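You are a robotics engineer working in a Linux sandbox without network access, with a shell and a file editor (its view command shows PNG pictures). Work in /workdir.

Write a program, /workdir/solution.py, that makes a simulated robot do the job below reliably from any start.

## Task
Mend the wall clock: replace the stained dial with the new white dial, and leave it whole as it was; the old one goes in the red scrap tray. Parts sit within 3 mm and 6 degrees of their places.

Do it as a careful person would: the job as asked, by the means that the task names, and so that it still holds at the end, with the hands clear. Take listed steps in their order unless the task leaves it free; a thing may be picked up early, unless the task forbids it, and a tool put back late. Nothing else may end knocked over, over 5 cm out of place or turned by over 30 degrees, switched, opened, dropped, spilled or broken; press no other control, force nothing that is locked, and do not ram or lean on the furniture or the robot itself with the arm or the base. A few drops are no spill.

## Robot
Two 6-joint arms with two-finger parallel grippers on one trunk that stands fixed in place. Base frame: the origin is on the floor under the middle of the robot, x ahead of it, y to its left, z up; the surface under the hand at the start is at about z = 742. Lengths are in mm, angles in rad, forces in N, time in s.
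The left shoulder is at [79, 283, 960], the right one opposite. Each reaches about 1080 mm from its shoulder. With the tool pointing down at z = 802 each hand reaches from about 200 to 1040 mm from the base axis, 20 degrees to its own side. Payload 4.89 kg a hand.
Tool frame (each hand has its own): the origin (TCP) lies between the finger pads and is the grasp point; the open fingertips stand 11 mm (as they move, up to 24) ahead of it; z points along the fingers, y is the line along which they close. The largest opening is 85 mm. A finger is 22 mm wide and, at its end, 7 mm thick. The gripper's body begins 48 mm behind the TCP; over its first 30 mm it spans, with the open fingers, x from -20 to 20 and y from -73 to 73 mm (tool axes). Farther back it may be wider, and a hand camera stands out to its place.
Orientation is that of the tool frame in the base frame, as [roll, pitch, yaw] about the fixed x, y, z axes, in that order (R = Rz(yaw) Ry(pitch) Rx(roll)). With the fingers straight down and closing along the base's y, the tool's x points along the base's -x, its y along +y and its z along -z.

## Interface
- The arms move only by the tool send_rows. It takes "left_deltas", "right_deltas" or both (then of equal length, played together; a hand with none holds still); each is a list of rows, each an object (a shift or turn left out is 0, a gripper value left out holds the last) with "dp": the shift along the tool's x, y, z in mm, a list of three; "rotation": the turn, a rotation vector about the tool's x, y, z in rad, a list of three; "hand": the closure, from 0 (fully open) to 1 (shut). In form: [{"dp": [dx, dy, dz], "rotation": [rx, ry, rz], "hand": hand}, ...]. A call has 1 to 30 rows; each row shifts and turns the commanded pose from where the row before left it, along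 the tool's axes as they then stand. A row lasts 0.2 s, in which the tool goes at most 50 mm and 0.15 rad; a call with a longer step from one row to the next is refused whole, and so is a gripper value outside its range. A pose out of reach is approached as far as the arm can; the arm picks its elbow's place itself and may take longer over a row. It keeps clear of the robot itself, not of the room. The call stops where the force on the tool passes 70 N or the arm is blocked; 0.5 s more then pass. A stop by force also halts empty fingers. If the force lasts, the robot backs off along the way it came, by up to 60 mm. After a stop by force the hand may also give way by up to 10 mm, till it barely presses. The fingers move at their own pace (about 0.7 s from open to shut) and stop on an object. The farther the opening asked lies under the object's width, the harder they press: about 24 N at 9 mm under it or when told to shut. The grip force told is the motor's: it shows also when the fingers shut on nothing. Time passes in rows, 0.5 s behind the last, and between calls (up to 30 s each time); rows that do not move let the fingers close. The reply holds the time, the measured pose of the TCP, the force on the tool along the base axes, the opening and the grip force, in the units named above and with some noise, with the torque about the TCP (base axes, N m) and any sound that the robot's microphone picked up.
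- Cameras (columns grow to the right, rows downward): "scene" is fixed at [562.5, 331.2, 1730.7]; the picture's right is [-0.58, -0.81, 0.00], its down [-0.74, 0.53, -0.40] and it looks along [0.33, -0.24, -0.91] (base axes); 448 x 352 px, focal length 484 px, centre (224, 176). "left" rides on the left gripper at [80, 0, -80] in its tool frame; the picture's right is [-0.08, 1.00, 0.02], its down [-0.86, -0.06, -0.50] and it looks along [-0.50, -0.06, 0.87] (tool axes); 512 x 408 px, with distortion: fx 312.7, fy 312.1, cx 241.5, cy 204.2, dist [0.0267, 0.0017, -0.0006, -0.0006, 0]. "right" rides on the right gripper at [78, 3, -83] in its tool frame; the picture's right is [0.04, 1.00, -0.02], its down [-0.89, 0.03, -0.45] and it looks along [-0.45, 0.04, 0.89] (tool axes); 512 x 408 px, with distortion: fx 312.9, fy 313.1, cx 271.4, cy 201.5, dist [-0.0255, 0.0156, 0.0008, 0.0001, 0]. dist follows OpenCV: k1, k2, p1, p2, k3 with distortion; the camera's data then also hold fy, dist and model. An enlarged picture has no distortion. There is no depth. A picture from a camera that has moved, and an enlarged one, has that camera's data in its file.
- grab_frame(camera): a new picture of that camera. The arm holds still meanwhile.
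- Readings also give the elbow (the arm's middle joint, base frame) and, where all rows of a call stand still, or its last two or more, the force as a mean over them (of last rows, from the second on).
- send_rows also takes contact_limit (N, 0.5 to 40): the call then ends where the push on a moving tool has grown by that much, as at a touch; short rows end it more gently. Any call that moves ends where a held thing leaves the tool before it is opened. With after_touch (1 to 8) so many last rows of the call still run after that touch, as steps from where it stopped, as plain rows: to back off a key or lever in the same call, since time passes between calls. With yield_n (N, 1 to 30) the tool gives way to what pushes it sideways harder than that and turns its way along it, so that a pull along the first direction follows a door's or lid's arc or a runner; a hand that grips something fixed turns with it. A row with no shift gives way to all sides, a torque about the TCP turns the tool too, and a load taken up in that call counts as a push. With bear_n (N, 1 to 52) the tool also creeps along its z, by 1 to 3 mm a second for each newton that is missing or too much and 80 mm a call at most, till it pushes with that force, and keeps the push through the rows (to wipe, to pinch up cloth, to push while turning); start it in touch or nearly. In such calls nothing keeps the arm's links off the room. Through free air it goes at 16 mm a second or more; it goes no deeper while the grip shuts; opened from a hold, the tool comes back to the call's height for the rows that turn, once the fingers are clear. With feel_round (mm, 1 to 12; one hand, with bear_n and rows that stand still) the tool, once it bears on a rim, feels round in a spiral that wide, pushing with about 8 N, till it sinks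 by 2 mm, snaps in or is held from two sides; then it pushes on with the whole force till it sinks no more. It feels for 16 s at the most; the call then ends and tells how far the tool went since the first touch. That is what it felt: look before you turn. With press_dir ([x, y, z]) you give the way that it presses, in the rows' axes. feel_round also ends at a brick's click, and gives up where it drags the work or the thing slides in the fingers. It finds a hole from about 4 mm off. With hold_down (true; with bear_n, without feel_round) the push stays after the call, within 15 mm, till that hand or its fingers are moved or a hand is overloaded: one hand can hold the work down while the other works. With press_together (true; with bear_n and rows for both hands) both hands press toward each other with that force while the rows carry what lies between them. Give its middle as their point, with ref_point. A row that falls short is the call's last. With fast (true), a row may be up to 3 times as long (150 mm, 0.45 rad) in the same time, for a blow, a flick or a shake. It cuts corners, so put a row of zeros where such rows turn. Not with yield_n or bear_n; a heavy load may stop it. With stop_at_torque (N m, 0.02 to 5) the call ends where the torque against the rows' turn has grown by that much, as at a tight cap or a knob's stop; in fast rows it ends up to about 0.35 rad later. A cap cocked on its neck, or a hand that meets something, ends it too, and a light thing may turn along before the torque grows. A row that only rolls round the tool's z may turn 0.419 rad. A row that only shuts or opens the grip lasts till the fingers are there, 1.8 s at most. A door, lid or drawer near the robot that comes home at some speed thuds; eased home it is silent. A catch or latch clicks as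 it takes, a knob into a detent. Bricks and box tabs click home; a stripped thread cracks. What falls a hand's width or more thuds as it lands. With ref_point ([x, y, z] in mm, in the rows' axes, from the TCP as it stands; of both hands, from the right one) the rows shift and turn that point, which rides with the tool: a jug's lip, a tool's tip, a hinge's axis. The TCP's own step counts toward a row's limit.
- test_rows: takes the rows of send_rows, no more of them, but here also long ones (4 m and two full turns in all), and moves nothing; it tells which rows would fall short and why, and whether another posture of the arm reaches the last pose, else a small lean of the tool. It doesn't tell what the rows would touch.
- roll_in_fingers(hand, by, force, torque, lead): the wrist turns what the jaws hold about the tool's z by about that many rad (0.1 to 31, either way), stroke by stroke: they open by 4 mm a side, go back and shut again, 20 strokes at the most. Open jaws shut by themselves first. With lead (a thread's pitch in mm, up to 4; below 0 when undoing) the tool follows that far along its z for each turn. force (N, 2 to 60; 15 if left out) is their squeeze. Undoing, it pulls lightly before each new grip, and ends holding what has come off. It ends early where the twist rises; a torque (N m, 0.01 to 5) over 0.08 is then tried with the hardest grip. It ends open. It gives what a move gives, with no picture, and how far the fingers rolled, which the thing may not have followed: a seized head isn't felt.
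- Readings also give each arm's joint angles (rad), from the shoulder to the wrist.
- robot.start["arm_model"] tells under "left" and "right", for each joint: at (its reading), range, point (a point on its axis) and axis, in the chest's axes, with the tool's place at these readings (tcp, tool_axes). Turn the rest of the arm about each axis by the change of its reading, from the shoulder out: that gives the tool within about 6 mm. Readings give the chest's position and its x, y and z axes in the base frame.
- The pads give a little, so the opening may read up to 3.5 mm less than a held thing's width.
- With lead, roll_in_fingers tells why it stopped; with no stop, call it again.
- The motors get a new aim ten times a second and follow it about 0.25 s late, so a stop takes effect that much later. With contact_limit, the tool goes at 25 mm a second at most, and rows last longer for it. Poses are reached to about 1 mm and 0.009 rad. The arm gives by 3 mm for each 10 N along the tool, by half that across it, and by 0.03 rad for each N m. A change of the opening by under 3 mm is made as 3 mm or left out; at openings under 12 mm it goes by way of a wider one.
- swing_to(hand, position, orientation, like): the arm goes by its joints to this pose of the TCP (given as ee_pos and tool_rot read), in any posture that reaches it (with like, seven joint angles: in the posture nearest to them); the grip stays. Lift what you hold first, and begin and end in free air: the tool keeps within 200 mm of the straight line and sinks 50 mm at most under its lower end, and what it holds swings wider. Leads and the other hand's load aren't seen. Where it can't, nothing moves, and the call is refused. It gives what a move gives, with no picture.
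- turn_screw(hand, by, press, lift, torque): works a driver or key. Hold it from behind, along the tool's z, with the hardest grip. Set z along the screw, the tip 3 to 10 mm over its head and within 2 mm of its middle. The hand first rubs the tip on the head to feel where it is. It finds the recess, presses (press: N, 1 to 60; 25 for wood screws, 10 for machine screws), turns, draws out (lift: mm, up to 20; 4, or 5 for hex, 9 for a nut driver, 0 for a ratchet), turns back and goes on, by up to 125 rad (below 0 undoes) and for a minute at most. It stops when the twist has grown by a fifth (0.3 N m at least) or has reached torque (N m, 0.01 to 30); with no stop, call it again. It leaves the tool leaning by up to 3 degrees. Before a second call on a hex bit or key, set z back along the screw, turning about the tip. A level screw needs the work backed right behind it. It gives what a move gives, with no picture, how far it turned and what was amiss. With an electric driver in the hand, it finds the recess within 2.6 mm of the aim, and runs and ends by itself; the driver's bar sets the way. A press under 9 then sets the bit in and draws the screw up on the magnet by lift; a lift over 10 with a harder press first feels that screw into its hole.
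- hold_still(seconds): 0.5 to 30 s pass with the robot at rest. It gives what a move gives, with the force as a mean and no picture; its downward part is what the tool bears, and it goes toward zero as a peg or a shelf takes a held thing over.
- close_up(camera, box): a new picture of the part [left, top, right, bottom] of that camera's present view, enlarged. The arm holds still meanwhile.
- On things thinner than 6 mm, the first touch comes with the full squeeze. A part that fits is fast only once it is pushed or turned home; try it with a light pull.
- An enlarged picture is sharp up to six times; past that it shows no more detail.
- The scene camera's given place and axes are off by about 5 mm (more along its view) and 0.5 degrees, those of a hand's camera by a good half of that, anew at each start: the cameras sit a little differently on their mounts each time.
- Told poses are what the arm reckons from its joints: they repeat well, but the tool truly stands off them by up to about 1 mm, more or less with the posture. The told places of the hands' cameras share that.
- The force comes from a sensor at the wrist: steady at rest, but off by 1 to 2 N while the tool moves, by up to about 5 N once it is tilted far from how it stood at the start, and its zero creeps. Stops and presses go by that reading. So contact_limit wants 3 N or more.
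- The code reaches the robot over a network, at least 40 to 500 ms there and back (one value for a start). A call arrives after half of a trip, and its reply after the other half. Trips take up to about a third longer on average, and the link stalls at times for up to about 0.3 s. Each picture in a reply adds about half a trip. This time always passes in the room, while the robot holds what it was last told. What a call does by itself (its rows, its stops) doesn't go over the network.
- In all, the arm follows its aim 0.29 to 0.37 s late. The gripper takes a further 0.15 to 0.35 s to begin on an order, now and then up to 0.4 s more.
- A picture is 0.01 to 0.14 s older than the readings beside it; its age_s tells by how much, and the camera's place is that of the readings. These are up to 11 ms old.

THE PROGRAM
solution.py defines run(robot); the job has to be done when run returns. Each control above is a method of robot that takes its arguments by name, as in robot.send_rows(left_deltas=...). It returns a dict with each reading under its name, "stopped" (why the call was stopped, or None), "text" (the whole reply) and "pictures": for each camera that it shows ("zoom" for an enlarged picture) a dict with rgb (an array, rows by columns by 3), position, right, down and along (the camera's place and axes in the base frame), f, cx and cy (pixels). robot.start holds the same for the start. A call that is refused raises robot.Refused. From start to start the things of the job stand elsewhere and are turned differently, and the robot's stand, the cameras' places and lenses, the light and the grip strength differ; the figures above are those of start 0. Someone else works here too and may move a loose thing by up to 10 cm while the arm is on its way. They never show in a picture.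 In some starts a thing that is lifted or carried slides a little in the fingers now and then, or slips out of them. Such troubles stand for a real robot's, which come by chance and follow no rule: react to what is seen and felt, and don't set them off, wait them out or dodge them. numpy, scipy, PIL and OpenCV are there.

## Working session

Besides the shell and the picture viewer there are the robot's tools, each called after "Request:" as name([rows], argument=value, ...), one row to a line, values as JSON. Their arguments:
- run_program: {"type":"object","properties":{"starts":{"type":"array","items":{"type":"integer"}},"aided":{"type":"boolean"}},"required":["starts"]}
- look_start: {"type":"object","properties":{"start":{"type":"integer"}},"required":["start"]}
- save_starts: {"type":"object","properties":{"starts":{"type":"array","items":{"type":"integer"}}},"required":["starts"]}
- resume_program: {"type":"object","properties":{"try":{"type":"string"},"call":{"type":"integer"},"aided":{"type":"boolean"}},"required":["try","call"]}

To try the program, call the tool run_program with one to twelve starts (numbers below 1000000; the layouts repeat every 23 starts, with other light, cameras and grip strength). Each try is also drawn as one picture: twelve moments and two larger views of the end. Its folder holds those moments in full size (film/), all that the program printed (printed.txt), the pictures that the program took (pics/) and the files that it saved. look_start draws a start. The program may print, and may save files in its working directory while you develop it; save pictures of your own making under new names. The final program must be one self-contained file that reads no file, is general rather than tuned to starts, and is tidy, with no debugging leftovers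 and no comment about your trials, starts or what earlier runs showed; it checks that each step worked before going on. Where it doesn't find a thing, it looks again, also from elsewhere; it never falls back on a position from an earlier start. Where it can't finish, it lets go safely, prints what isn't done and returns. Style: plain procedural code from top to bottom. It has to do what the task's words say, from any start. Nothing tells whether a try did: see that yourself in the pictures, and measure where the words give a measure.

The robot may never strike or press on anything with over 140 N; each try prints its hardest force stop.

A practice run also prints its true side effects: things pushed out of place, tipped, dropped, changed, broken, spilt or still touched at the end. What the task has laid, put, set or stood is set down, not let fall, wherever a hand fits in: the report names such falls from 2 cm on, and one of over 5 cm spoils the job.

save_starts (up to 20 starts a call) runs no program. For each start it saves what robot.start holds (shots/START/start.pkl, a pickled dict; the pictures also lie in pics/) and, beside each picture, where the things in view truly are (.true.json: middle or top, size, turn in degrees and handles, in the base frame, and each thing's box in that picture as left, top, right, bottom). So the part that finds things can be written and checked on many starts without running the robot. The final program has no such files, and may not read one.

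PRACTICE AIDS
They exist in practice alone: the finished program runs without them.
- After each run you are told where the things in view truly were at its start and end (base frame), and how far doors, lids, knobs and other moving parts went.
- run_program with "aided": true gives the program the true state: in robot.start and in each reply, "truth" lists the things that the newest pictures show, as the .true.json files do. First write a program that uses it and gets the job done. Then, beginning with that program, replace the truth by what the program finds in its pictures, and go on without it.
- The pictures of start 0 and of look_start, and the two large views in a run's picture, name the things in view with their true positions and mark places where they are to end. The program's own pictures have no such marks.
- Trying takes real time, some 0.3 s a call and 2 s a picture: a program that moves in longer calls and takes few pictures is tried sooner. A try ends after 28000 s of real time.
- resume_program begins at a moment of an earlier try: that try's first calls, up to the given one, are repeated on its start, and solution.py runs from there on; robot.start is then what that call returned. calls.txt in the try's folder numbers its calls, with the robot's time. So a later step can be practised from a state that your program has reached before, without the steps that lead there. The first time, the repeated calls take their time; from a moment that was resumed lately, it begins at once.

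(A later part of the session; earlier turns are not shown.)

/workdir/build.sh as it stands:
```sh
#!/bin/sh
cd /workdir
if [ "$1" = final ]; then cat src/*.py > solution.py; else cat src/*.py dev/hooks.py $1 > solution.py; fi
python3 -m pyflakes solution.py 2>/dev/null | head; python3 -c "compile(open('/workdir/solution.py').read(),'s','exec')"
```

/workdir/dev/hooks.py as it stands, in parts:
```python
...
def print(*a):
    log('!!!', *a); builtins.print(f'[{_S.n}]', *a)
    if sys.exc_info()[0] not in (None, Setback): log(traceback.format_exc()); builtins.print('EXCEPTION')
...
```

Request:
run_program(starts=[196,197,198,199,200,201,202,203,204,205,206])

```text
start 196: the program ran to its end; ended at 548 s after 287 calls; force stops 0; side effects: none; picture: runs/073_start196/film.png
truly, at the start (base frame, mm): clock case middle [862.0, -17.0, 763.0], turned -109.0 degrees; white dial middle [812.0, -266.0, 740.0], turned 77.0 degrees; hour hand middle [844.0, -25.0, 771.0], turned 161.0 degrees; minute hand middle [870.0, -20.0, 781.0], turned -109.0 degrees; brass hand cap middle [849.0, -13.0, 794.0], turned -109.0 degrees; cream bezel middle [849.0, -13.0, 773.0], turned -109.0 degrees; stained dial middle [853.0, -14.0, 771.0], turned -109.0 degrees; scrap top [972.0, 237.0, 736.0], turned -69.0 degrees
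truly, at the end (base frame, mm): clock case middle [862.0, -18.0, 763.0], turned -109.0 degrees; white dial middle [852.0, -14.0, 771.0], turned -109.0 degrees; hour hand middle [844.0, -25.0, 771.0], turned 162.0 degrees; minute hand middle [869.0, -20.0, 781.0], turned -109.0 degrees; brass hand cap middle [848.0, -13.0, 794.0], turned -107.0 degrees; cream bezel middle [848.0, -13.0, 773.0], turned -108.0 degrees; stained dial middle [980.0, 240.0, 744.0], turned -99.0 degrees; scrap top [972.0, 237.0, 736.0], turned -69.0 degrees
The clock is mended and the stained dial lies in the tray.

start 197: the program ran to its end; ended at 581 s after 290 calls; force stops 0; side effects: none; picture: runs/073_start197/film.png
truly, at the start (base frame, mm): clock case middle [874.0, 51.0, 769.0], turned -95.0 degrees; white dial middle [814.0, -161.0, 747.0], turned -132.0 degrees; hour hand middle [859.0, 39.0, 777.0], turned 175.0 degrees; minute hand middle [881.0, 50.0, 786.0], turned -95.0 degrees; brass hand cap middle [860.0, 52.0, 799.0], turned -95.0 degrees; cream bezel middle [860.0, 52.0, 779.0], turned -95.0 degrees; stained dial middle [864.0, 52.0, 777.0], turned -95.0 degrees; scrap top [932.0, 343.0, 743.0], turned -96.0 degrees; green paint sample middle [655.0, -414.0, 758.0], turned -130.0 degrees; blue paint sample middle [659.0, -507.0, 758.0], turned -84.0 degrees; fern stamp middle [789.0, -415.0, 753.0], turned -10.0 degrees; red scrap tray middle [932.0, 343.0, 752.0], turned -96.0 degrees
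truly, at the end (base frame, mm): clock case middle [874.0, 51.0, 769.0], turned -95.0 degrees; white dial middle [865.0, 52.0, 777.0], turned -95.0 degrees; hour hand middle [859.0, 40.0, 777.0], turned 175.0 degrees; minute hand middle [881.0, 51.0, 786.0], turned -95.0 degrees; brass hand cap middle [860.0, 52.0, 799.0], turned -95.0 degrees; cream bezel middle [860.0, 52.0, 779.0], turned -96.0 degrees; stained dial middle [933.0, 355.0, 751.0], turned -76.0 degrees; scrap top [932.0, 343.0, 743.0], turned -96.0 degrees; green paint sample middle [655.0, -414.0, 758.0], turned -130.0 degrees
The clock is mended and the stained dial lies in the tray.

start 198: the program ran to its end; ended at 540 s after 281 calls; force stops 0; side effects: none; picture: runs/073_start198/film.png
truly, at the start (base frame, mm): clock case middle [803.0, -11.0, 774.0], turned -91.0 degrees; white dial middle [873.0, -311.0, 750.0], turned -129.0 degrees; hour hand middle [788.0, -25.0, 782.0], turned 179.0 degrees; minute hand middle [811.0, -11.0, 792.0], turned -91.0 degrees; brass hand cap middle [788.0, -11.0, 805.0], turned -91.0 degrees; cream bezel middle [788.0, -11.0, 784.0], turned -91.0 degrees; stained dial middle [793.0, -11.0, 782.0], turned -91.0 degrees; scrap top [872.0, 243.0, 746.0], turned -76.0 degrees; green paint sample middle [559.0, -504.0, 762.0], turned -60.0 degrees; red scrap tray middle [872.0, 243.0, 755.0], turned -76.0 degrees; fern stamp middle [715.0, -495.0, 754.0], turned -8.0 degrees
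truly, at the end (base frame, mm): clock case middle [803.0, -10.0, 774.0], turned -90.0 degrees; white dial middle [793.0, -10.0, 782.0], turned -90.0 degrees; hour hand middle [788.0, -24.0, 782.0], turned 180.0 degrees; minute hand middle [811.0, -10.0, 792.0], turned -90.0 degrees; brass hand cap middle [788.0, -10.0, 805.0], turned -90.0 degrees; cream bezel middle [788.0, -10.0, 784.0], turned -91.0 degrees; stained dial middle [869.0, 256.0, 754.0], turned -66.0 degrees; scrap top [872.0, 243.0, 746.0], turned -76.0 degrees; green paint sample middle [559.0, -504.0, 762.0], turned -60.0 degrees
The clock is mended and the stained dial lies in the tray.

start 199: the program ran to its end; ended at 715 s after 369 calls; force stops 0; side effects: none; picture: runs/073_start199/film.png
truly, at the start (base frame, mm): clock case middle [642.0, 364.0, 772.0], turned -46.0 degrees; white dial middle [573.0, 659.0, 748.0], turned 99.0 degrees; hour hand middle [641.0, 344.0, 780.0], turned -136.0 degrees; minute hand middle [648.0, 369.0, 790.0], turned -46.0 degrees; brass hand cap middle [632.0, 354.0, 803.0], turned -46.0 degrees; cream bezel middle [632.0, 354.0, 782.0], turned -46.0 degrees; stained dial middle [635.0, 357.0, 780.0], turned -46.0 degrees; scrap top [789.0, 138.0, 744.0], turned -76.0 degrees; green paint sample middle [797.0, -15.0, 759.0], turned -3.0 degrees; red scrap tray middle [789.0, 138.0, 753.0], turned -76.0 degrees; blue paint sample middle [855.0, -88.0, 759.0], turned -112.0 degrees; fern stamp middle [889.0, 0.0, 753.0], turned 67.0 degrees
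truly, at the end (base frame, mm): clock case middle [641.0, 363.0, 772.0], turned -46.0 degrees; white dial middle [634.0, 356.0, 780.0], turned -46.0 degrees; hour hand middle [640.0, 344.0, 780.0], turned -136.0 degrees; minute hand middle [646.0, 369.0, 790.0], turned -46.0 degrees; brass hand cap middle [631.0, 353.0, 803.0], turned -48.0 degrees; cream bezel middle [631.0, 353.0, 782.0], turned -48.0 degrees; stained dial middle [788.0, 146.0, 752.0], turned -56.0 degrees; scrap top [789.0, 138.0, 744.0], turned -76.0 degrees
Setback: the fingers reach below the hour hand
The clock is mended and the stained dial lies in the tray.

start 200: the program ran to its end; ended at 505 s after 266 calls; force stops 0; side effects: none; picture: runs/073_start200/film.png
truly, at the start (base frame, mm): clock case middle [783.0, -226.0, 775.0], turned -124.0 degrees; white dial middle [761.0, -489.0, 750.0], turned -82.0 degrees; hour hand middle [762.0, -230.0, 784.0], turned 146.0 degrees; minute hand middle [790.0, -231.0, 795.0], turned -124.0 degrees; brass hand cap middle [770.0, -218.0, 809.0], turned -124.0 degrees; cream bezel middle [770.0, -218.0, 786.0], turned -124.0 degrees; stained dial middle [774.0, -220.0, 784.0], turned -124.0 degrees; scrap top [985.0, -21.0, 745.0], turned -146.0 degrees; fern stamp middle [591.0, -654.0, 753.0], turned -23.0 degrees
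truly, at the end (base frame, mm): clock case middle [784.0, -228.0, 775.0], turned -124.0 degrees; white dial middle [775.0, -222.0, 784.0], turned -124.0 degrees; hour hand middle [763.0, -231.0, 784.0], turned 146.0 degrees; minute hand middle [791.0, -233.0, 795.0], turned -125.0 degrees; brass hand cap middle [771.0, -219.0, 809.0], turned -124.0 degrees; cream bezel middle [771.0, -219.0, 786.0], turned -124.0 degrees; stained dial middle [986.0, -24.0, 753.0], turned 144.0 degrees; scrap top [985.0, -21.0, 745.0], turned -146.0 degrees; green paint sample middle [390.0, -623.0, 761.0], turned -67.0 degrees
The clock is mended and the stained dial lies in the tray.

start 201: the program ran to its end; ended at 512 s after 276 calls; force stops 0; side effects: none; picture: runs/073_start201/film.png
truly, at the start (base frame, mm): clock case middle [867.0, -81.0, 767.0], turned -111.0 degrees; white dial middle [880.0, 191.0, 744.0], turned 12.0 degrees; hour hand middle [849.0, -88.0, 775.0], turned 159.0 degrees; minute hand middle [875.0, -84.0, 785.0], turned -111.0 degrees; brass hand cap middle [854.0, -76.0, 798.0], turned -111.0 degrees; cream bezel middle [854.0, -76.0, 777.0], turned -111.0 degrees; stained dial middle [858.0, -77.0, 775.0], turned -111.0 degrees; scrap top [793.0, -362.0, 740.0], turned -110.0 degrees; green paint sample middle [576.0, -478.0, 756.0], turned -77.0 degrees; red scrap tray middle [793.0, -362.0, 748.0], turned -110.0 degrees; fern stamp middle [704.0, -619.0, 749.0], turned 2.0 degrees
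truly, at the end (base frame, mm): clock case middle [867.0, -81.0, 767.0], turned -111.0 degrees; white dial middle [858.0, -78.0, 775.0], turned -111.0 degrees; hour hand middle [849.0, -88.0, 775.0], turned 158.0 degrees; minute hand middle [874.0, -83.0, 785.0], turned -110.0 degrees; brass hand cap middle [854.0, -76.0, 798.0], turned -104.0 degrees; cream bezel middle [854.0, -76.0, 777.0], turned -111.0 degrees; stained dial middle [791.0, -372.0, 747.0], turned -131.0 degrees; scrap top [793.0, -362.0, 740.0], turned -110.0 degrees; green paint sample middle [576.0, -478.0, 756.0], turned -77.0 degrees
The clock is mended and the stained dial lies in the tray.

start 202: the program ran to its end; ended at 634 s after 314 calls; force stops 0; side effects: none; picture: runs/073_start202/film.png
truly, at the start (base frame, mm): clock case middle [865.0, -46.0, 777.0], turned -118.0 degrees; white dial middle [866.0, -313.0, 754.0], turned 109.0 degrees; hour hand middle [845.0, -51.0, 786.0], turned 152.0 degrees; minute hand middle [872.0, -50.0, 796.0], turned -118.0 degrees; brass hand cap middle [852.0, -39.0, 810.0], turned -118.0 degrees; cream bezel middle [852.0, -39.0, 788.0], turned -118.0 degrees; stained dial middle [856.0, -41.0, 786.0], turned -118.0 degrees; scrap top [990.0, 215.0, 749.0], turned -123.0 degrees; green paint sample middle [641.0, -496.0, 764.0], turned -52.0 degrees
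truly, at the end (base frame, mm): clock case middle [865.0, -46.0, 777.0], turned -118.0 degrees; white dial middle [856.0, -40.0, 786.0], turned -118.0 degrees; hour hand middle [846.0, -51.0, 786.0], turned 152.0 degrees; minute hand middle [873.0, -49.0, 796.0], turned -118.0 degrees; brass hand cap middle [852.0, -39.0, 810.0], turned -117.0 degrees; cream bezel middle [852.0, -39.0, 788.0], turned -117.0 degrees; stained dial middle [996.0, 221.0, 757.0], turned -113.0 degrees; scrap top [990.0, 215.0, 749.0], turned -123.0 degrees; green paint sample middle [641.0, -496.0, 764.0], turned -52.0 degrees
Setback: stopped in row 2 (right hand): the held thing left the tool; the commanded pose is now the measured one
Setback: the hour hand did not come to stand at the right height
Setback: stopped in row 3 (right hand): the held thing left the tool; the commanded pose is now the measured one
The clock is mended and the stained dial lies in the tray.

start 203: the program ran to its end; ended at 657 s after 297 calls; force stops 0; side effects: none; picture: runs/073_start203/film.png
truly, at the start (base frame, mm): clock case middle [775.0, -415.0, 772.0], turned -127.0 degrees; white dial middle [485.0, -578.0, 746.0], turned -31.0 degrees; hour hand middle [754.0, -417.0, 781.0], turned 143.0 degrees; minute hand middle [782.0, -420.0, 791.0], turned -127.0 degrees; brass hand cap middle [763.0, -406.0, 805.0], turned -127.0 degrees; cream bezel middle [763.0, -406.0, 783.0], turned -127.0 degrees; stained dial middle [767.0, -408.0, 781.0], turned -127.0 degrees; scrap top [895.0, -211.0, 742.0], turned -105.0 degrees
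truly, at the end (base frame, mm): clock case middle [775.0, -414.0, 772.0], turned -127.0 degrees; white dial middle [766.0, -408.0, 781.0], turned -127.0 degrees; hour hand middle [754.0, -416.0, 781.0], turned 144.0 degrees; minute hand middle [782.0, -419.0, 791.0], turned -126.0 degrees; brass hand cap middle [762.0, -405.0, 805.0], turned -126.0 degrees; cream bezel middle [762.0, -405.0, 783.0], turned -126.0 degrees; stained dial middle [902.0, -205.0, 750.0], turned -146.0 degrees; scrap top [895.0, -211.0, 742.0], turned -105.0 degrees
Setback: the dial came up with the hour hand
The clock is mended and the stained dial lies in the tray.

start 204: the program ran to its end; ended at 726 s after 359 calls; force stops 1, the hardest at 70 N; side effects: none; picture: runs/073_start204/film.png
truly, at the start (base frame, mm): clock case middle [750.0, 239.0, 777.0], turned -73.0 degrees; white dial middle [929.0, 29.0, 755.0], turned 95.0 degrees; hour hand middle [741.0, 223.0, 785.0], turned -163.0 degrees; minute hand middle [758.0, 242.0, 794.0], turned -73.0 degrees; brass hand cap middle [737.0, 235.0, 807.0], turned -73.0 degrees; cream bezel middle [737.0, 235.0, 787.0], turned -73.0 degrees; stained dial middle [741.0, 237.0, 785.0], turned -73.0 degrees; scrap top [760.0, 506.0, 751.0], turned -55.0 degrees; green paint sample middle [713.0, -279.0, 767.0], turned -116.0 degrees; red scrap tray middle [760.0, 506.0, 759.0], turned -55.0 degrees
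truly, at the end (base frame, mm): clock case middle [749.0, 241.0, 777.0], turned -72.0 degrees; white dial middle [739.0, 238.0, 785.0], turned -71.0 degrees; hour hand middle [740.0, 224.0, 785.0], turned -162.0 degrees; minute hand middle [756.0, 243.0, 794.0], turned -72.0 degrees; brass hand cap middle [736.0, 236.0, 807.0], turned -71.0 degrees; cream bezel middle [736.0, 236.0, 787.0], turned -77.0 degrees; stained dial middle [758.0, 514.0, 759.0], turned -56.0 degrees; scrap top [760.0, 506.0, 751.0], turned -55.0 degrees
truly, parts that move: brown carton left bottom flap turns from 90 (shut) to 0 (open) degrees: 0 at the start, 0 to 0 on the way, 0 at the end; brown carton left wall turns from 90 (shut) to 0 (open) degrees: 2 at the start, 2 to 2 on the way, 2 at the end
Setback: the bezel is out of reach for pressing
Setback: stopped in row 7 (left hand): the held thing left the tool; the commanded pose is now the measured one
Setback: the bezel is out of reach for pressing
The clock is mended and the stained dial lies in the tray.

start 205: the program ran to its end; ended at 610 s after 316 calls; force stops 0; side effects: none; picture: runs/073_start205/film.png
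truly, at the start (base frame, mm): clock case middle [831.0, 223.0, 771.0], turned -73.0 degrees; white dial middle [913.0, -20.0, 749.0], turned -155.0 degrees; hour hand middle [822.0, 207.0, 779.0], turned -163.0 degrees; minute hand middle [838.0, 225.0, 789.0], turned -73.0 degrees; brass hand cap middle [818.0, 219.0, 801.0], turned -73.0 degrees; cream bezel middle [818.0, 219.0, 781.0], turned -73.0 degrees; stained dial middle [822.0, 220.0, 779.0], turned -73.0 degrees; scrap top [795.0, 463.0, 746.0], turned -55.0 degrees; green paint sample middle [702.0, -217.0, 762.0], turned -106.0 degrees; fern stamp middle [793.0, -147.0, 754.0], turned 16.0 degrees; red scrap tray middle [795.0, 463.0, 754.0], turned -55.0 degrees
truly, at the end (base frame, mm): clock case middle [830.0, 224.0, 771.0], turned -72.0 degrees; white dial middle [821.0, 221.0, 779.0], turned -71.0 degrees; hour hand middle [821.0, 208.0, 779.0], turned -161.0 degrees; minute hand middle [837.0, 227.0, 789.0], turned -71.0 degrees; brass hand cap middle [817.0, 220.0, 801.0], turned -85.0 degrees; cream bezel middle [817.0, 220.0, 781.0], turned -71.0 degrees; stained dial middle [790.0, 468.0, 753.0], turned -55.0 degrees; scrap top [795.0, 463.0, 746.0], turned -55.0 degrees
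Setback: the hour hand is not to be seen in the fingers
The clock is mended and the stained dial lies in the tray.

start 206: the program ran to its end; ended at 753 s after 345 calls; force stops 0; side effects: none; picture: runs/073_start206/film.png
truly, at the start (base frame, mm): clock case middle [893.0, 87.0, 766.0], turned -72.0 degrees; white dial middle [784.0, -174.0, 741.0], turned 160.0 degrees; hour hand middle [882.0, 68.0, 775.0], turned -162.0 degrees; minute hand middle [901.0, 89.0, 786.0], turned -72.0 degrees; brass hand cap middle [878.0, 82.0, 799.0], turned -72.0 degrees; cream bezel middle [878.0, 82.0, 777.0], turned -72.0 degrees; stained dial middle [882.0, 83.0, 775.0], turned -72.0 degrees; scrap top [848.0, 403.0, 736.0], turned -73.0 degrees; fern stamp middle [785.0, -347.0, 745.0], turned -12.0 degrees; green paint sample middle [726.0, -419.0, 752.0], turned -105.0 degrees; pink knob pack middle [845.0, -413.0, 755.0], turned -140.0 degrees; blue paint sample middle [629.0, -516.0, 752.0], turned -135.0 degrees; red scrap tray middle [848.0, 403.0, 745.0], turned -73.0 degrees; dark wax puck middle [740.0, -531.0, 745.0], turned 145.0 degrees
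truly, at the end (base frame, mm): clock case middle [892.0, 86.0, 766.0], turned -72.0 degrees; white dial middle [882.0, 84.0, 775.0], turned -72.0 degrees; hour hand middle [882.0, 68.0, 775.0], turned -162.0 degrees; minute hand middle [900.0, 89.0, 786.0], turned -73.0 degrees; brass hand cap middle [877.0, 82.0, 799.0], turned -74.0 degrees; cream bezel middle [877.0, 82.0, 777.0], turned -72.0 degrees; stained dial middle [846.0, 418.0, 745.0], turned -33.0 degrees; scrap top [848.0, 403.0, 736.0], turned -73.0 degrees
Setback: the dial came up with the hour hand
Setback: the fingers reach below the hour hand
Setback: the hour hand does not sit true
The clock is mended and the stained dial lies in the tray.
```

View /workdir/runs/073_start204/film.png

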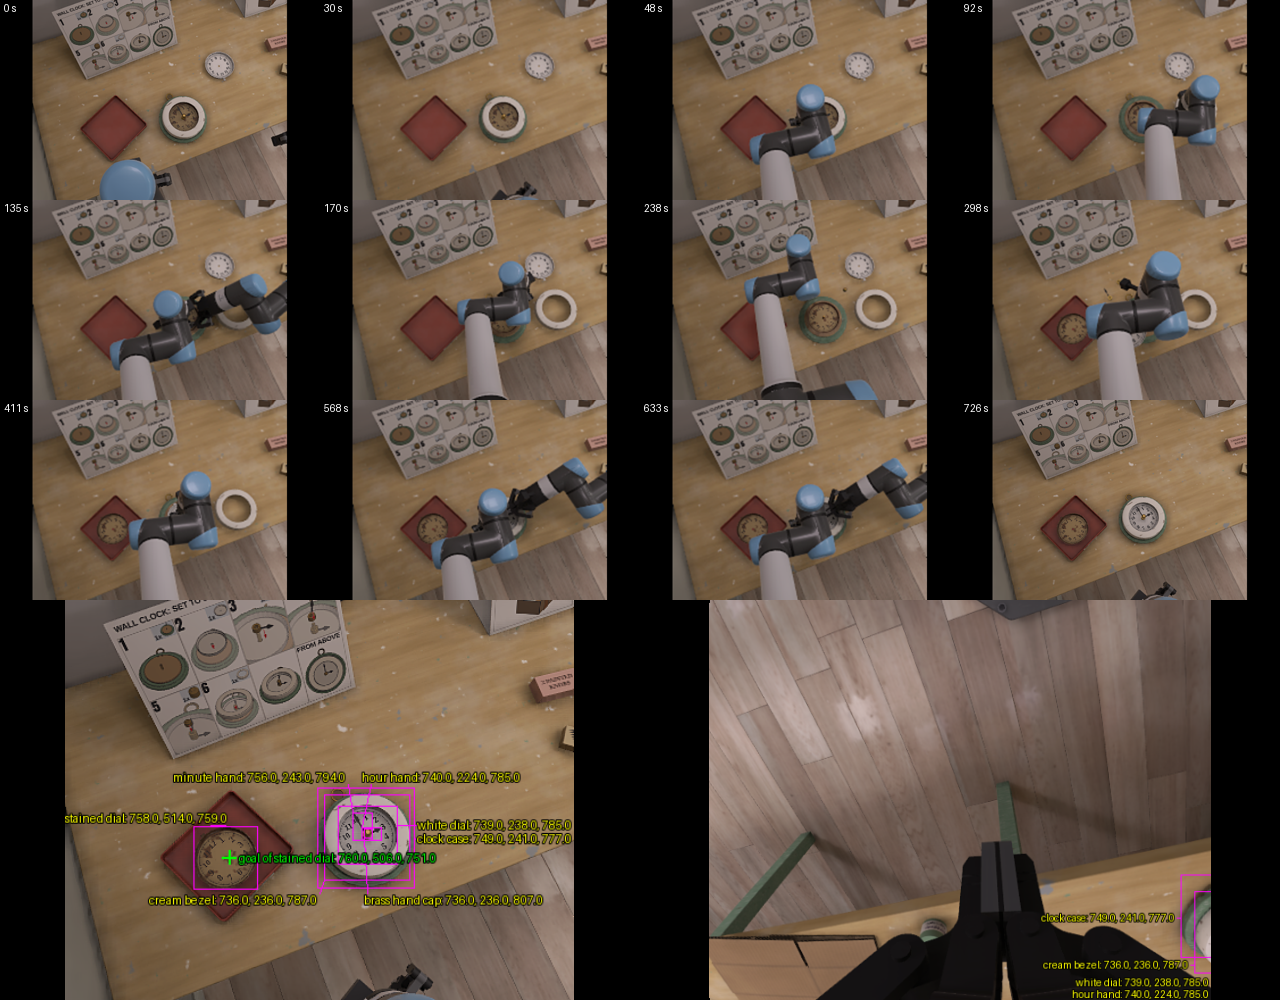

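```bash
cd /workdir; ls runs/073_start204 runs/073_start204/pics | head -150; awk '{printf "%s:%s:%s  ", $1,$2,substr($4,1,5)} NR%10==0{print ""}' runs/073_start204/calls.txt; sed -n '1836,2006p' solution.py
```

```text
runs/073_start204:
calls.txt
film
film.png
pics
printed.txt
solution.py

runs/073_start204/pics:
000_left.json
000_left.png
000_right.json
000_right.png
000_scene.json
000_scene.png
001_scene.json
001_scene.png
005_left.json
005_left.png
006_right.json
006_right.png
007_scene.json
007_scene.png
009_left.json
009_left.png
012_left.json
012_left.png
014_left.json
014_left.png
017_left.json
017_left.png
020_scene.json
020_scene.png
021_left.json
021_left.png
022_right.json
022_right.png
023_zoom.json
023_zoom.png
026_left.json
026_left.png
053_left.json
053_left.png
060_left.json
060_left.png
063_left.json
063_left.png
096_left.json
096_left.png
097_zoom.json
097_zoom.png
104_left.json
104_left.png
105_zoom.json
105_zoom.png
109_left.json
109_left.png
115_left.json
115_left.png
118_left.json
118_left.png
119_zoom.json
119_zoom.png
126_left.json
126_left.png
127_zoom.json
127_zoom.png
130_left.json
130_left.png
137_left.json
137_left.png
140_left.json
140_left.png
141_zoom.json
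141_zoom.png
148_left.json
148_left.png
149_zoom.json
149_zoom.png
151_left.json
151_left.png
160_left.json
160_left.png
167_left.json
167_left.png
169_left.json
169_left.png
175_left.json
175_left.png
179_left.json
179_left.png
180_zoom.json
180_zoom.png
182_left.json
182_left.png
183_zoom.json
183_zoom.png
191_left.json
191_left.png
194_left.json
194_left.png
195_zoom.json
195_zoom.png
205_left.json
205_left.png
206_zoom.json
206_zoom.png
215_left.json
215_left.png
216_zoom.json
216_zoom.png
218_left.json
218_left.png
219_zoom.json
219_zoom.png
229_left.json
229_left.png
230_zoom.json
230_zoom.png
239_left.json
239_left.png
240_zoom.json
240_zoom.png
242_left.json
242_left.png
243_zoom.json
243_zoom.png
251_left.json
251_left.png
252_zoom.json
252_zoom.png
259_left.json
259_left.png
260_zoom.json
260_zoom.png
273_left.json
273_left.png
281_left.json
281_left.png
288_left.json
288_left.png
291_left.json
291_left.png
311_left.json
311_left.png
312_zoom.json
312_zoom.png
314_left.json
314_left.png
315_zoom.json
1:0.1:grab_  2:3.0:send_  3:5.5:send_  4:5.7:grab_  5:6.1:grab_  6:6.6:grab_  7:11.3:send_  8:11.5:grab_  9:15.4:send_  10:15.6:grab_  
11:19.4:send_  12:19.6:grab_  13:24.1:send_  14:24.3:grab_  15:30.5:send_  16:30.7:grab_  17:31.0:grab_  18:31.3:grab_  19:31.7:close  20:37.6:send_  
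21:37.8:grab_  22:40.2:send_  23:41.4:send_  24:42.6:send_  25:43.9:send_  26:46.1:send_  27:47.9:send_  28:51.9:send_  29:58.1:send_  30:59.3:send_  
31:61.8:send_  32:65.0:send_  33:66.7:send_  34:68.9:send_  35:71.0:send_  36:73.2:send_  37:77.0:send_  38:80.1:send_  39:81.4:send_  40:84.4:send_  
41:84.6:grab_  42:86.3:send_  43:89.3:send_  44:91.5:send_  45:93.2:send_  46:95.8:send_  47:96.0:grab_  48:100.5:send_  49:100.7:grab_  50:103.1:send_  
51:104.3:send_  52:106.5:send_  53:108.4:send_  54:112.8:send_  55:118.9:send_  56:120.1:send_  57:121.3:send_  58:122.6:send_  59:125.0:send_  60:128.2:send_  
61:130.2:send_  62:133.5:send_  63:135.3:send_  64:138.6:send_  65:140.8:send_  66:144.1:send_  67:145.2:send_  68:147.8:send_  69:149.7:send_  70:151.9:send_  
71:156.2:send_  72:157.8:send_  73:160.5:send_  74:160.7:grab_  75:161.0:close  76:162.7:send_  77:165.7:send_  78:168.0:send_  79:169.7:send_  80:172.3:send_  
81:172.5:grab_  82:172.9:close  83:175.0:send_  84:178.8:send_  85:179.0:grab_  86:181.4:send_  87:183.6:send_  88:185.4:send_  89:190.1:send_  90:190.3:grab_  
91:192.3:send_  92:195.0:send_  93:195.2:grab_  94:195.5:close  95:197.2:send_  96:200.2:send_  97:202.8:send_  98:204.4:send_  99:207.1:send_  100:207.2:grab_  
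101:207.7:close  102:212.0:send_  103:212.2:grab_  104:214.5:send_  105:215.7:send_  106:217.9:send_  107:219.8:send_  108:224.4:send_  109:224.6:grab_  110:227.1:send_  
111:230.0:send_  112:230.2:grab_  113:230.5:close  114:232.2:send_  115:235.2:send_  116:238.0:send_  117:239.7:send_  118:242.3:send_  119:242.5:grab_  120:242.9:close  
121:246.5:send_  122:246.7:grab_  123:248.9:send_  124:250.2:send_  125:252.4:send_  126:254.2:send_  127:258.9:send_  128:261.3:send_  129:265.0:send_  130:265.2:grab_  
131:267.0:send_  132:270.0:send_  133:272.8:send_  134:274.4:send_  135:277.0:send_  136:277.2:grab_  137:280.9:send_  138:281.1:grab_  139:283.4:send_  140:285.6:send_  
141:287.5:send_  142:289.7:send_  143:289.9:grab_  144:291.9:send_  145:297.9:send_  146:298.1:grab_  147:298.8:close  148:301.5:send_  149:301.7:grab_  150:302.3:close  
151:303.9:send_  152:305.9:send_  153:310.8:send_  154:313.1:send_  155:314.7:send_  156:317.3:send_  157:317.5:grab_  158:319.4:send_  159:322.6:send_  160:322.8:grab_  
161:323.2:close  162:325.5:send_  163:326.8:send_  164:328.0:send_  165:330.2:send_  166:332.1:send_  167:334.3:send_  168:335.8:send_  169:338.6:send_  170:338.8:grab_  
171:339.1:close  172:341.2:send_  173:343.2:send_  174:344.5:send_  175:349.1:send_  176:351.7:send_  177:353.3:send_  178:356.0:send_  179:356.3:grab_  180:356.7:close  
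181:360.9:send_  182:361.1:grab_  183:361.6:close  184:363.8:send_  185:365.1:send_  186:366.3:send_  187:368.5:send_  188:370.4:send_  189:372.6:send_  190:374.3:send_  
191:376.7:send_  192:376.9:grab_  193:377.2:close  194:379.3:send_  195:381.2:send_  196:382.4:send_  197:385.8:send_  198:388.7:send_  199:390.3:send_  200:393.0:send_  
201:393.2:grab_  202:393.7:close  203:396.1:send_  204:396.2:grab_  205:396.7:close  206:398.9:send_  207:400.1:send_  208:402.4:send_  209:404.2:send_  210:406.4:send_  
211:408.1:send_  212:410.5:send_  213:410.7:grab_  214:411.0:close  215:413.1:send_  216:415.1:send_  217:419.4:send_  218:421.0:send_  219:423.7:send_  220:423.9:grab_  
221:424.4:close  222:426.7:send_  223:429.1:send_  224:430.4:send_  225:432.6:send_  226:435.9:send_  227:439.1:send_  228:442.3:send_  229:445.6:send_  230:448.0:send_  
231:450.0:send_  232:452.8:send_  233:453.0:grab_  234:455.2:send_  235:457.5:send_  236:459.3:send_  237:461.6:send_  238:463.2:send_  239:466.2:send_  240:466.4:grab_  
241:468.5:send_  242:471.7:send_  243:472.9:send_  244:477.1:send_  245:478.8:send_  246:481.4:send_  247:481.6:grab_  248:484.6:send_  249:484.8:grab_  250:487.2:send_  
251:489.4:send_  252:491.5:send_  253:495.4:send_  254:501.6:send_  255:502.8:send_  256:504.1:send_  257:505.3:send_  258:507.8:send_  259:511.0:send_  260:512.6:send_  
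261:514.9:send_  262:516.9:send_  263:519.1:send_  264:523.0:send_  265:524.9:send_  266:526.8:send_  267:528.8:send_  268:529.0:grab_  269:529.3:close  270:533.7:send_  
271:533.9:grab_  272:534.2:close  273:539.3:send_  274:539.5:grab_  275:539.8:close  276:544.1:send_  277:544.3:grab_  278:544.6:close  279:548.3:send_  280:548.5:grab_  
281:550.9:send_  282:553.1:send_  283:555.2:send_  284:559.1:send_  285:565.3:send_  286:566.5:send_  287:568.0:send_  288:569.2:send_  289:570.5:send_  290:573.1:send_  
291:576.3:send_  292:578.0:send_  293:580.2:send_  294:582.2:send_  295:584.5:send_  296:588.3:send_  297:591.4:send_  298:592.9:send_  299:594.1:send_  300:594.3:grab_  
301:596.4:send_  302:599.9:send_  303:604.2:send_  304:605.8:send_  305:608.4:send_  306:608.7:grab_  307:611.8:send_  308:611.9:grab_  309:614.3:send_  310:616.6:send_  
311:618.4:send_  312:622.3:send_  313:628.5:send_  314:629.8:send_  315:631.0:send_  316:633.5:send_  317:636.7:send_  318:638.4:send_  319:640.4:send_  320:642.4:send_  
321:644.7:send_  322:648.6:send_  323:651.6:send_  324:653.1:send_  325:654.3:send_  326:654.5:grab_  327:656.5:send_  328:659.8:send_  329:663.9:send_  330:665.6:send_  
331:668.2:send_  332:668.4:grab_  333:671.3:send_  334:673.8:send_  335:675.0:send_  336:677.5:send_  337:681.9:send_  338:688.0:send_  339:689.2:send_  340:690.4:send_  
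341:691.7:send_  342:694.0:send_  343:697.2:send_  344:700.5:send_  345:702.1:send_  346:703.8:send_  347:705.8:send_  348:708.0:send_  349:712.5:send_  350:714.5:send_  
351:716.6:send_  352:716.8:grab_  353:717.1:grab_  354:720.0:send_  355:720.2:grab_  356:720.5:grab_  357:721.0:grab_  358:725.1:send_  359:726.4:send_  

def thread_on(w, hand, tool, entry):
    """Lower the held part from `entry` above a tool pose. Returns the pose last aimed at, and whether it met anything.
    A small part that catches on the post's pointed tip is tried again beside the spot where it got lowest."""
    depth, step, limit = (-7, 0.8, 8) if w.held in CLICKING else (2, 1.6, 6)
    aim, stops = tool, []
    for way in heading(2.4 * np.arange(10)):
        touched = follow(w, hand, [raised(aim, entry), raised(aim, depth)], step, contact_limit=limit)
        if w.held not in SMALL or not holding(w, hand) or height_over(w, hand, tool) < max(2.5, entry - 9):
            break
        stops.append(w.now[hand + "_ee_pos"] - place_of(tool))
        aim = frame(min(stops, key=lambda stop: stop[2]) * (1 - UP) + 1.1 * way) @ tool
    return aim, touched


def lower_to_seat(w, hand, place):
    """Lower the held part over the post. Returns whether it came to bear at the height of its seat."""
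    name, tool = w.held, place @ w.grip
    if fingertips_level(w, tool) < place[2, 3] + 0.3:
        raise Setback(f"the fingers reach below the {name}")
    entry = 9 if name == "bezel" else post_top(w) + 3 - place[2, 3]
    move(w, hand, [raised(tool, height_over(w, hand, tool) - 5)], 4)
    move(w, hand, [raised(tool, entry)], 4, contact_limit=6)
    settle(w, hand, raised(tool, entry))
    w.heard = ""
    tool, touched = thread_on(w, hand, tool, entry)
    if name not in CLICKING:
        held_up = touched and all(follow(w, hand, [raised(tool, 2)], 0.8, contact_limit=6) for _ in range(2))
        touched = held_up or follow(w, hand, [raised(tool, -4)], 0.5, contact_limit=3)
    return touched and holding(w, hand) and abs(height_over(w, hand, tool)) < 2.5


def mount(w, hand):
    """Put the held part on its seat, check how it sits, and press it home if it clicks on."""
    name = w.held
    for twist in (0, 0.03, -0.03):
        place = line_up(w, hand, "clock", seat_of(w, name) @ level((0, 0, 0), twist * (name in DIALS)))
        if lower_to_seat(w, hand, place):
            break
        move(w, hand, [hover_pose(w, "clock", place)], 3)
    else:
        raise Setback(f"the {name} did not go down to its seat")
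    let_go(w, hand)
    w.pose[name] = seat_of(w, name)
    w.stack.append(name)
    inspect(w, hand, name)
    if name in CLICKING and not snapped(w):
        press_home(w, hand, name)
    w.fitted.append(name)


# ---------------------------------------------------------------- the job

def recover(w):
    """After a setback: put down whatever is still held, and find again whatever has gone missing."""
    hand, name = w.holder, w.held
    if name in w.stack and holding(w, hand):
        follow(w, hand, [w.pose[name] @ w.grip], 1, contact_limit=4)
        let_go(w, hand)
    elif name in w.stack:
        w.held = None
    elif name and holding(w, hand):
        if not w.clock_known:
            follow(w, hand, [raised(w.aim[hand], w.bench + 130 - fingertips_level(w, w.aim[hand]))], 10)
            track_clock(w, look_past_load(w, hand, None)[:1])
        places, costs = places_for(w, name, "bench", w.grip[None])
        costs = costs + reach_costs(w, hand, name, places @ w.grip)
        set_down(w, hand, "bench", places[costs.argmin(), 0])
    elif name:
        w.pose[name], w.held, w.lost = tool_pose(w, hand) @ inverse(w.grip), None, name
    elif w.setbacks in (2, 4) and strays(w):
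        w.lost = w.lost or strays(w)[0]
    if w.lost:
        if not find_again(w, hand or w.main, w.lost):
            raise Setback(f"the {w.lost} was not found")
        w.lost = None
    if not w.clock_known and not strays(w):
        locate(w, w.main, "case")


def strays(w):
    """The parts that lie neither on their seats nor flat on the ground, the topmost first."""
    return sorted((name for name in SEATS if whereabouts(w, name) == "astray"), key=lambda name: -w.pose[name][2, 3])


def steps_left(w):
    """What is still to be done as things now stand: pairs of a part and where it has to go."""
    good = 0
    while good < len(w.fitted) and sits_true(w, w.fitted[good]):
        good += 1
    off = strays(w) + w.stack[good:][::-1] + ["stained dial"] * (whereabouts(w, "stained dial") == "bench")
    if off == w.stack[good:] == MENDED[good:good + 1]:
        off = []
    removals = [(name, "tray" if name == "stained dial" else "bench") for name in off]
    return removals + [(name, "clock") for name in MENDED[good:]]


def look_over(w):
    """A last look at the clock and into the tray."""
    for name in ("case", "stained dial"):
        spot = place_of(w.pose[name])
        hand = min(HANDS, key=lambda each: np.linalg.norm(spot - w.shoulder[each]))
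        go_and_see(w, hand, spot, 240)
        locate(w, hand, name)
    locate(w, hand, "tray")


def mend(w):
    """Do step after step, each chosen anew from how things stand, and try again after setbacks."""
    for _ in range(50):
        try:
            if not w.stock_taken:
                take_stock(w)
            recover(w)
            for name, goal in steps_left(w)[:1]:
                hand, goal, place = pick_up(w, name, goal)
                if goal == "clock":
                    mount(w, hand)
                else:
                    set_down(w, hand, goal, place)
                w.setbacks = 0
            if not steps_left(w):
                look_over(w)
            if not steps_left(w):
                return
        except (Setback, w.robot.Refused, ValueError, cv2.error) as setback:
            print(f"Setback: {setback}")
            w.setbacks += 1
            if w.setbacks > 8:
                break
    raise Setback("there were too many setbacks")


def stand_clear(w):
    """Put down what is still in the fingers, right where it is, and take both arms back."""
    if w.held and w.held not in w.stack:
        hand = w.holder
        follow(w, hand, [raised(w.aim[hand], w.bench - fingertips_level(w, w.aim[hand]))], 4, contact_limit=4)
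        set_gap(w, hand, opening(w, w.held))
    w.held = None
    for hand in HANDS:
        follow(w, hand, route(w, hand, w.rest[hand], w.now[hand + "_finger_gap"]), 30)


def new_world(robot):
    """All that the program knows, as it stands before it has looked at anything."""
    start, nowhere = robot.start, (heading(0.0), -np.inf)
    w = SimpleNamespace(robot=robot, now=start, heard="", held=None, holder=None, grip=None, lost=None,
                        stock_taken=False, bad_spots=[], stuck=[], setbacks=0, dice=np.random.default_rng(0),
                        clutter=np.zeros(MAP_CELLS.shape[:2]), ahead=0.0, front=nowhere, wall=nowhere,
                        bench=BENCH_ABOUT, scale=1.0, pose={}, clock_known=True, fitted=[],
                        stack=["stained dial", "hour hand", "minute hand", "cap", "bezel"],
                        tweak={camera: np.eye(4) for camera in ("scene", *HANDS)}, mount={}, last_view={})
    w.aim = {hand: tool_pose(w, hand) for hand in HANDS}
    w.rest = dict(w.aim)
    w.shoulder = {hand: np.add(start["chest position"], start["arm_model"][hand]["point"][0]) for hand in HANDS}
    return w


def run(robot):
    w = new_world(robot)
    try:
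        mend(w)
        print("The clock is mended and the stained dial lies in the tray.")
    except Setback as setback:
        left = ", ".join(f"{name} to the {goal}" for name, goal in steps_left(w)) if w.stock_taken else "everything"
        print(f"Stopped: {setback}. Not done: {left or 'the last check'}.")
    finally:
        stand_clear(w)
```

```bash
cd /workdir && grep -n "^def " solution.py | sed -n '1,400p' | awk -F'[ (]' '{printf "%s%s ", $1,$2}' | sed 's/def//g'; echo; python3 - <<'E'
import ast
s=open('solution.py').read()
t=ast.parse(s)
for n in t.body:
    if isinstance(n,ast.FunctionDef) and n.name in ('press_home','snapped','inspect'):
        print(ast.get_source_segment(s,n)); print()
E
cat dev/still.py; cat dev/hooks.py; cat dev/mkresume.py
```

```text
25:heading 30:bearing 35:wrap 39:unit 43:frame 53:level 58:inverse 62:apply 67:raised 71:place_of 75:yaw_of 79:tilt_of 83:turn_of 87:apart 92:within 97:grid 107:circle 112:line 118:mirrored 122:make_shape 128:hand_shape 177:outline 189:shaded 199:clock_shape 213:blade_of 218:hull_of 225:seat_of 229:top_of 233:tip_length 240:tool_pose 244:pixels 256:sample 264:make_view 286:listen 292:look 297:look_closely 308:to_camera 313:with_mask 317:behind 328:in_sight 333:flatten 341:edge_field 353:agreement 373:nearest_edges 396:fit 424:refine 435:marks_of 444:mark_of 448:search 470:scatter 478:read_noon 497:read_blade 503:finger_sight 508:align_to_fingers 527:map_plane 531:map_value 536:disc 541:off_colour 559:strongest_border 572:inside_border 577:on_bench 581:map_bench 607:bulk_of 613:terrain 631:known_ground 636:whereabouts 648:parking_places 683:posture 697:gripper_points 707:gripper_boxes 718:room_between 732:wall_room 739:strain 751:send 760:follow 784:move 791:settle 801:set_gap 806:route 842:rest 847:face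 856:travel 865:go_and_see 892:set_clock 899:seat_all 905:spot_clock 920:survey_clock 965:align_scene_camera 974:read_clock_turn 990:track_clock 1015:read_pointers 1023:dial_has_risen 1032:red_footprint 1046:spot_tray 1060:track_tray 1078:is_white 1085:confirmed 1098:spot_white_dial 1119:corners_of 1126:mark_needed 1133:find_lying 1148:middle_of 1152:brass_points 1175:tumbled_poses 1186:leaning_poses 1195:look_from_two_sides 1206:near_post 1210:taken 1219:hunt 1233:likely_spots 1247:find_again 1272:locate 1289:measure_grip 1315:take_stock 1354:opening 1359:pinches 1369:grips_for 1389:tumbled_grips 1405:crowding 1416:standing 1428:touches 1436:way_in 1443:helping_touches 1454:side_by_side 1461:sits_fast 1466:steadying_poses 1473:tray_places 1484:places_for 1497:reach_costs 1503:plan_move 1549:holding 1556:height_over 1561:touch 1569:bear 1575:lend_hand 1583:withdraw 1595:pull_off 1626:ease_off 1634:pick_up 1677:post_top 1681:hover_pose 1686:look_past_load 1704:vantage 1721:line_up 1743:fingertips_level 1748:let_go 1758:set_down 1776:sits_true 1783:inspect 1802:press_home 1834:snapped 1838:thread_on 1852:lower_to_seat 1869:mount 1890:recover 1917:strays 1922:steps_left 1934:look_over 1944:mend 1970:stand_clear 1981:new_world 1996:run 
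def inspect(w, hand, name):
    """Measure how the part last put on sits on the clock."""
    locate(w, hand, "case")
    shape, seat, view = clock_shape(w, name), seat_of(w, name), w.last_view[hand]
    if name in SMALL:
        view = look_closely(w, hand, corners_of(w, name, seat, 14))
        seeds = scatter(seat, 0, 1, np.arange(-0.6, 0.61, 0.04) if name in POINTERS else (0,), np.arange(0, 9))
        pose, mark = search(w, [view], shape, seeds, 1, [0.2, 0.2, 1, 0.005, 0.005, 0.04 * (name in POINTERS)], tries=2)
    else:
        pose, mark = search(w, [view], shape, scatter(seat, 4, 2), 2, [1, 1, 2, 0.03, 0.03, 0], tries=1)
    pose = confirmed(w, [view], name, pose, mark, FREE)
    if pose is None:
        w.lost = w.stack.pop()
        raise Setback(f"the {name} is not to be seen on the clock")
    w.pose[name] = pose
    if not sits_true(w, name):
        raise Setback(f"the {name} does not sit true")

def press_home(w, hand, name):
    """Press on a part with shut fingers, harder each time, till it snaps in: on the bezel, from both sides at once."""
    helper, top = OTHER[hand], top_of(w, name)
    across = (70 * w.scale if name == "bezel" else 0) * heading(w.ahead + 1.2 * SIDE[hand])
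    tools, costs = touches(w, hand, top + across, (-0.2, 0, 0.2, 0.4, 0.6))
    costs += np.abs(wrap(yaw_of(tools) - yaw_of(w.aim[hand]))) / 4
    if name == "bezel":
        others, pairs = side_by_side(tools, 0, *helping_touches(w, helper, top - across))
        costs += pairs.min(1)
    if not np.isfinite(costs.min()):
        raise Setback(f"the {name} is out of reach for pressing")
    tool = tools[costs.argmin()]
    travel(w, hand, raised(tool, 30), 0)
    try:
        touch(w, hand, tool)
        if name == "bezel":
            lend_hand(w, helper, others[pairs[costs.argmin()].argmin()], 0)
        for force in (6, 12, 20, 30, 40, 52):
            for presser in (HANDS if name == "bezel" else [hand]):
                bear(w, presser, force)
            if snapped(w):
                return
        follow(w, hand, [raised(w.aim[hand], -5)], 0.7)
        if not snapped(w):
            raise Setback(f"the {name} did not snap in")
    finally:
        follow(w, hand, [raised(tool, 6)], 3)
        withdraw(w, helper)
        follow(w, hand, [raised(tool, 50)], 10)
        w.aim[hand] = tool_pose(w, hand)

def snapped(w):
    return "snap" in w.heard or "click" in w.heard

import numpy as np
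np.set_printoptions(precision=2,suppress=True)
def run(robot):
    r=robot.start
    for h in ('left','right'):
        print(h, r[h+'_ee_pos'], r[h+'_tool_rot'], 'F', r[h+'_force'], 'T', r[h+'_torque'], 'gap', r[h+'_finger_gap'], r[h+'_grasp_force'])
    print(r['stopped'])
    T={}
    for c in ('left','right','scene'):
        T.update({t['name']:t for t in robot.grab_frame(camera=c)['truth']})
    for k in ('clock case','cream bezel','brass hand cap'):
        if k in T: print({a:b for a,b in T[k].items() if a not in('box','handles','size')})


# ======================= DEV HOOKS
import sys, pickle, time, traceback, builtins
np.set_printoptions(precision=2, suppress=True, linewidth=220)
_LOG = open('log.txt', 'w'); _TRACE = open('trace.pkl', 'wb'); _S = SimpleNamespace(n=0, truth={}, w=None, views=0, t=0, fmax=0, fresh=set())
_TN = {'clock case': 'case', 'brass hand cap': 'cap', 'cream bezel': 'bezel', 'red scrap tray': 'tray'}
def log(*a): _LOG.write(' '.join(map(str, a)) + '\n'); _LOG.flush()
def print(*a):
    log('!!!', *a); builtins.print(f'[{_S.n}]', *a)
    if sys.exc_info()[0] not in (None, Setback): log(traceback.format_exc()); builtins.print('EXCEPTION')
def _dump(x): pickle.dump(x, _TRACE); _TRACE.flush()
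def _truth(r):
    if r.get('truth'): _S.fresh = set()
    for t in r.get('truth') or []:
        if 'centre' in t:
            n = _TN.get(t['name'], t['name']); n = 'bezel' if 'bezel' in n else 'cap' if 'hand cap' in n else n
            _S.truth[n] = t; _S.fresh.add(n)
def _tp(n):
    t = _S.truth[n]; a = np.radians(t['yaw'] + 90)
    return level(np.array([*t['centre'][:2], t['foot_top_z'][0]]) - (n != 'tray') * heading(a) * (t['size'][1] - t['size'][0]) / 2, a)
def _cmp(w, n):
    if n not in w.pose: return f'{n}: unknown'
    s = f"{n} at {place_of(w.pose[n])} yaw {np.degrees(yaw_of(w.pose[n])):.1f} tilt {np.degrees(tilt_of(w.pose[n])):.1f}"
    if n in _S.fresh: s += f"  ERR {place_of(w.pose[n]) - place_of(_tp(n))} yaw {np.degrees(wrap(yaw_of(w.pose[n]) - yaw_of(_tp(n)))):.1f} truetilt {_S.truth[n]['tilt']}"
    return s
class _Spy:
    def __init__(s, robot): s.r, s.start, s.Refused = robot, robot.start, robot.Refused; _truth(s.start)
    def __getattr__(s, name):
        def call(**kw):
            r = getattr(s.r, name)(**kw); _S.n += 1; _truth(r)
            if name in ('grab_frame', 'close_up'): return r
            _S.t = r['time']
            extra = [l for l in r['text'].split('\n') if not l.startswith(('left', 'right', 'chest', 'time', 'hardest', 'stops so', 'stopped', 'truth'))]
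            for h in HANDS:
                if h + '_deltas' in kw or kw.get('hand') == h:
                    rows = kw.get(h + '_deltas', [])
                    log(f"      #{_S.n} t={r['time']:.0f} {h[0]} {len(rows)}r {({k: v for k, v in kw.items() if 'deltas' not in k and k != 'press_dir'} or '')} p={r[h+'_ee_pos']} F={r[h+'_force']} gap={r[h+'_finger_gap']}/{r[h+'_grasp_force']:.0f}" + (f" otherF={r[OTHER[h]+'_force']} {r[OTHER[h]+'_ee_pos']}" if np.linalg.norm(r[OTHER[h]+'_force']) > 4 else ''), (r['stopped'] or '').split('; the commanded')[0][:220], [e[:110] for e in extra if e and e not in (r['stopped'] or '')] or '')
            return r
        return call
def _light(x):
    if isinstance(x, SimpleNamespace) and hasattr(x, 'rgb'): return ('view', x.id, x.pose, cv2.imencode('.png', (x.clear * 255).astype(np.uint8))[1].tobytes())
    if isinstance(x, (list, tuple)): return [_light(v) for v in x]
    if isinstance(x, dict): return {k: _light(v) for k, v in x.items() if k not in ('pictures', 'truth', 'text', 'arm_model')}
    if isinstance(x, np.ndarray) and x.size > 5000: return ('packed', cv2.imencode('.png', x.astype(np.uint16))[1].tobytes())
    return x
_make_view = make_view
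def make_view(w, camera, picture):
    v = _make_view(w, camera, picture); v.id = _S.views; _S.views += 1
    _dump(('view', v.id, _S.n, camera, {k: x for k, x in vars(v).items() if k not in ('rgb', 'clear', 'fields')}, cv2.imencode('.png', v.rgb.astype(np.uint8))[1].tobytes(), {n: _S.truth[n] for n in _S.fresh}, _light(v)[3]))
    return v
def _spy(name, tell, snap=True, before=None):
    if name not in globals(): return
    inner = globals()[name]
    def outer(w, *a, **k):
        _S.w = w; t0 = time.process_time()
        if snap: _dump(('call', name, _S.n, _light({k: v for k, v in vars(w).items() if k != 'robot'}), _light(a)))
        if before: log(before(w, *a))
        r = inner(w, *a, **k)
        if tell: log(f"  {name} [{time.process_time() - t0:.1f}s] {tell(w, r, *a)}")
        return r
    globals()[name] = outer
_spy('search', lambda w, r, v, sh, seeds, *a: f"  v{v[0].id} n={len(seeds)} mark {r[1]:.2f}", False)
_spy('read_noon', lambda w, r, v, *a: f"  v{v.id} match {r[1]:.2f}", False)
_spy('spot_clock', lambda w, r, *a: f"{r} scale {w.scale:.3f} " + _cmp(w, 'case'))
_spy('survey_clock', lambda w, r, *a: f"scale {w.scale:.4f} true {_S.truth.get('case', {'size': [0, 0]})['size'][1] / 229.3:.4f} tweak {place_of(w.tweak[w.main])} " + _cmp(w, 'case'))
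_spy('track_clock', lambda w, r, *a: f"{r} " + _cmp(w, 'case'))
_spy('read_clock_turn', lambda w, r, *a: f"{r} " + _cmp(w, 'case'))
_spy('spot_tray', lambda w, r, *a: f"{r} " + _cmp(w, 'tray') + f" size {getattr(w, 'tray_size', 0)}")
_spy('track_tray', lambda w, r, *a: f"{r} " + _cmp(w, 'tray'))
_spy('spot_white_dial', lambda w, r, *a: f"{r} " + _cmp(w, 'white dial'))
_spy('find_lying', lambda w, r, h, v, n: f"{r} " + _cmp(w, n))
_spy('measure_grip', lambda w, r, *a: f'{r} ' + _cmp(w, w.held) + f" intool {place_of(inverse(w.grip))}")
_spy('inspect', lambda w, r, h, n: _cmp(w, n))
_spy('find_again', lambda w, r, h, n: f"{r} {whereabouts(w, n)} " + _cmp(w, n))
_spy('likely_spots', lambda w, r, h, n, s, reach: f"{reach} {np.round(r).tolist()}")
_spy('hunt', lambda w, r, v, n, s, reach: f"{reach} v{v[0].id} mark {r[1]:.2f} at {place_of(r[0])} tilt {np.degrees(tilt_of(r[0])):.0f}")
_spy('lower_to_seat', lambda w, r, h, p: f"{bool(r)} over {height_over(w, h, p @ w.grip):.1f}")
_spy('read_pointers', None)
_spy('map_bench', lambda w, r, *a: f"front {w.front} wall {w.wall}")
_spy('plan_move', lambda w, r, n, g: f"{r[0]} -> {r[2]} {place_of(r[3])} grip {place_of(r[1])} lean {np.pi - tilt_of(r[1]):.2f}")
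_spy('pick_up', None, True, lambda w, n, g: f"===== {n} -> {g}   (call {_S.n}, t={_S.t})")
for _n in ('mount', 'set_down', 'line_up', 'press_home', 'pull_off'): _spy(_n, None, True, lambda w, *a, _n=_n: f" -- {_n}")
_run = run
def run(robot):
    try: _run(_Spy(robot))
    except Exception: print(traceback.format_exc()[-900:])
    log(f"END t={_S.t} cpu={time.process_time():.0f} views={_S.views}")
import sys,os,base64,zlib; sys.path.insert(0,'/workdir/dev')
from off import *
run_,fn,n,body=sys.argv[1:5]
T=Trace(run_); w,*args=T.at(fn,int(n)); d=vars(w); d.pop('trace'); d['last_view']={}
args=[a for a in args if not hasattr(a,'rgb')]
blob=base64.b64encode(zlib.compress(pickle.dumps((d,args))))
open('/workdir/tmp/res.py','w').write(open(body).read()+f'''
import base64, zlib
def _run(robot):
    d, args = pickle.loads(zlib.decompress(base64.b64decode({blob!r})))
    w = SimpleNamespace(**d); w.robot = robot; _S.n = {n}
    if "left_ee_pos" in robot.start: w.now = robot.start
    body(w, *args)
''')
os.system('/workdir/build.sh tmp/res.py')
```

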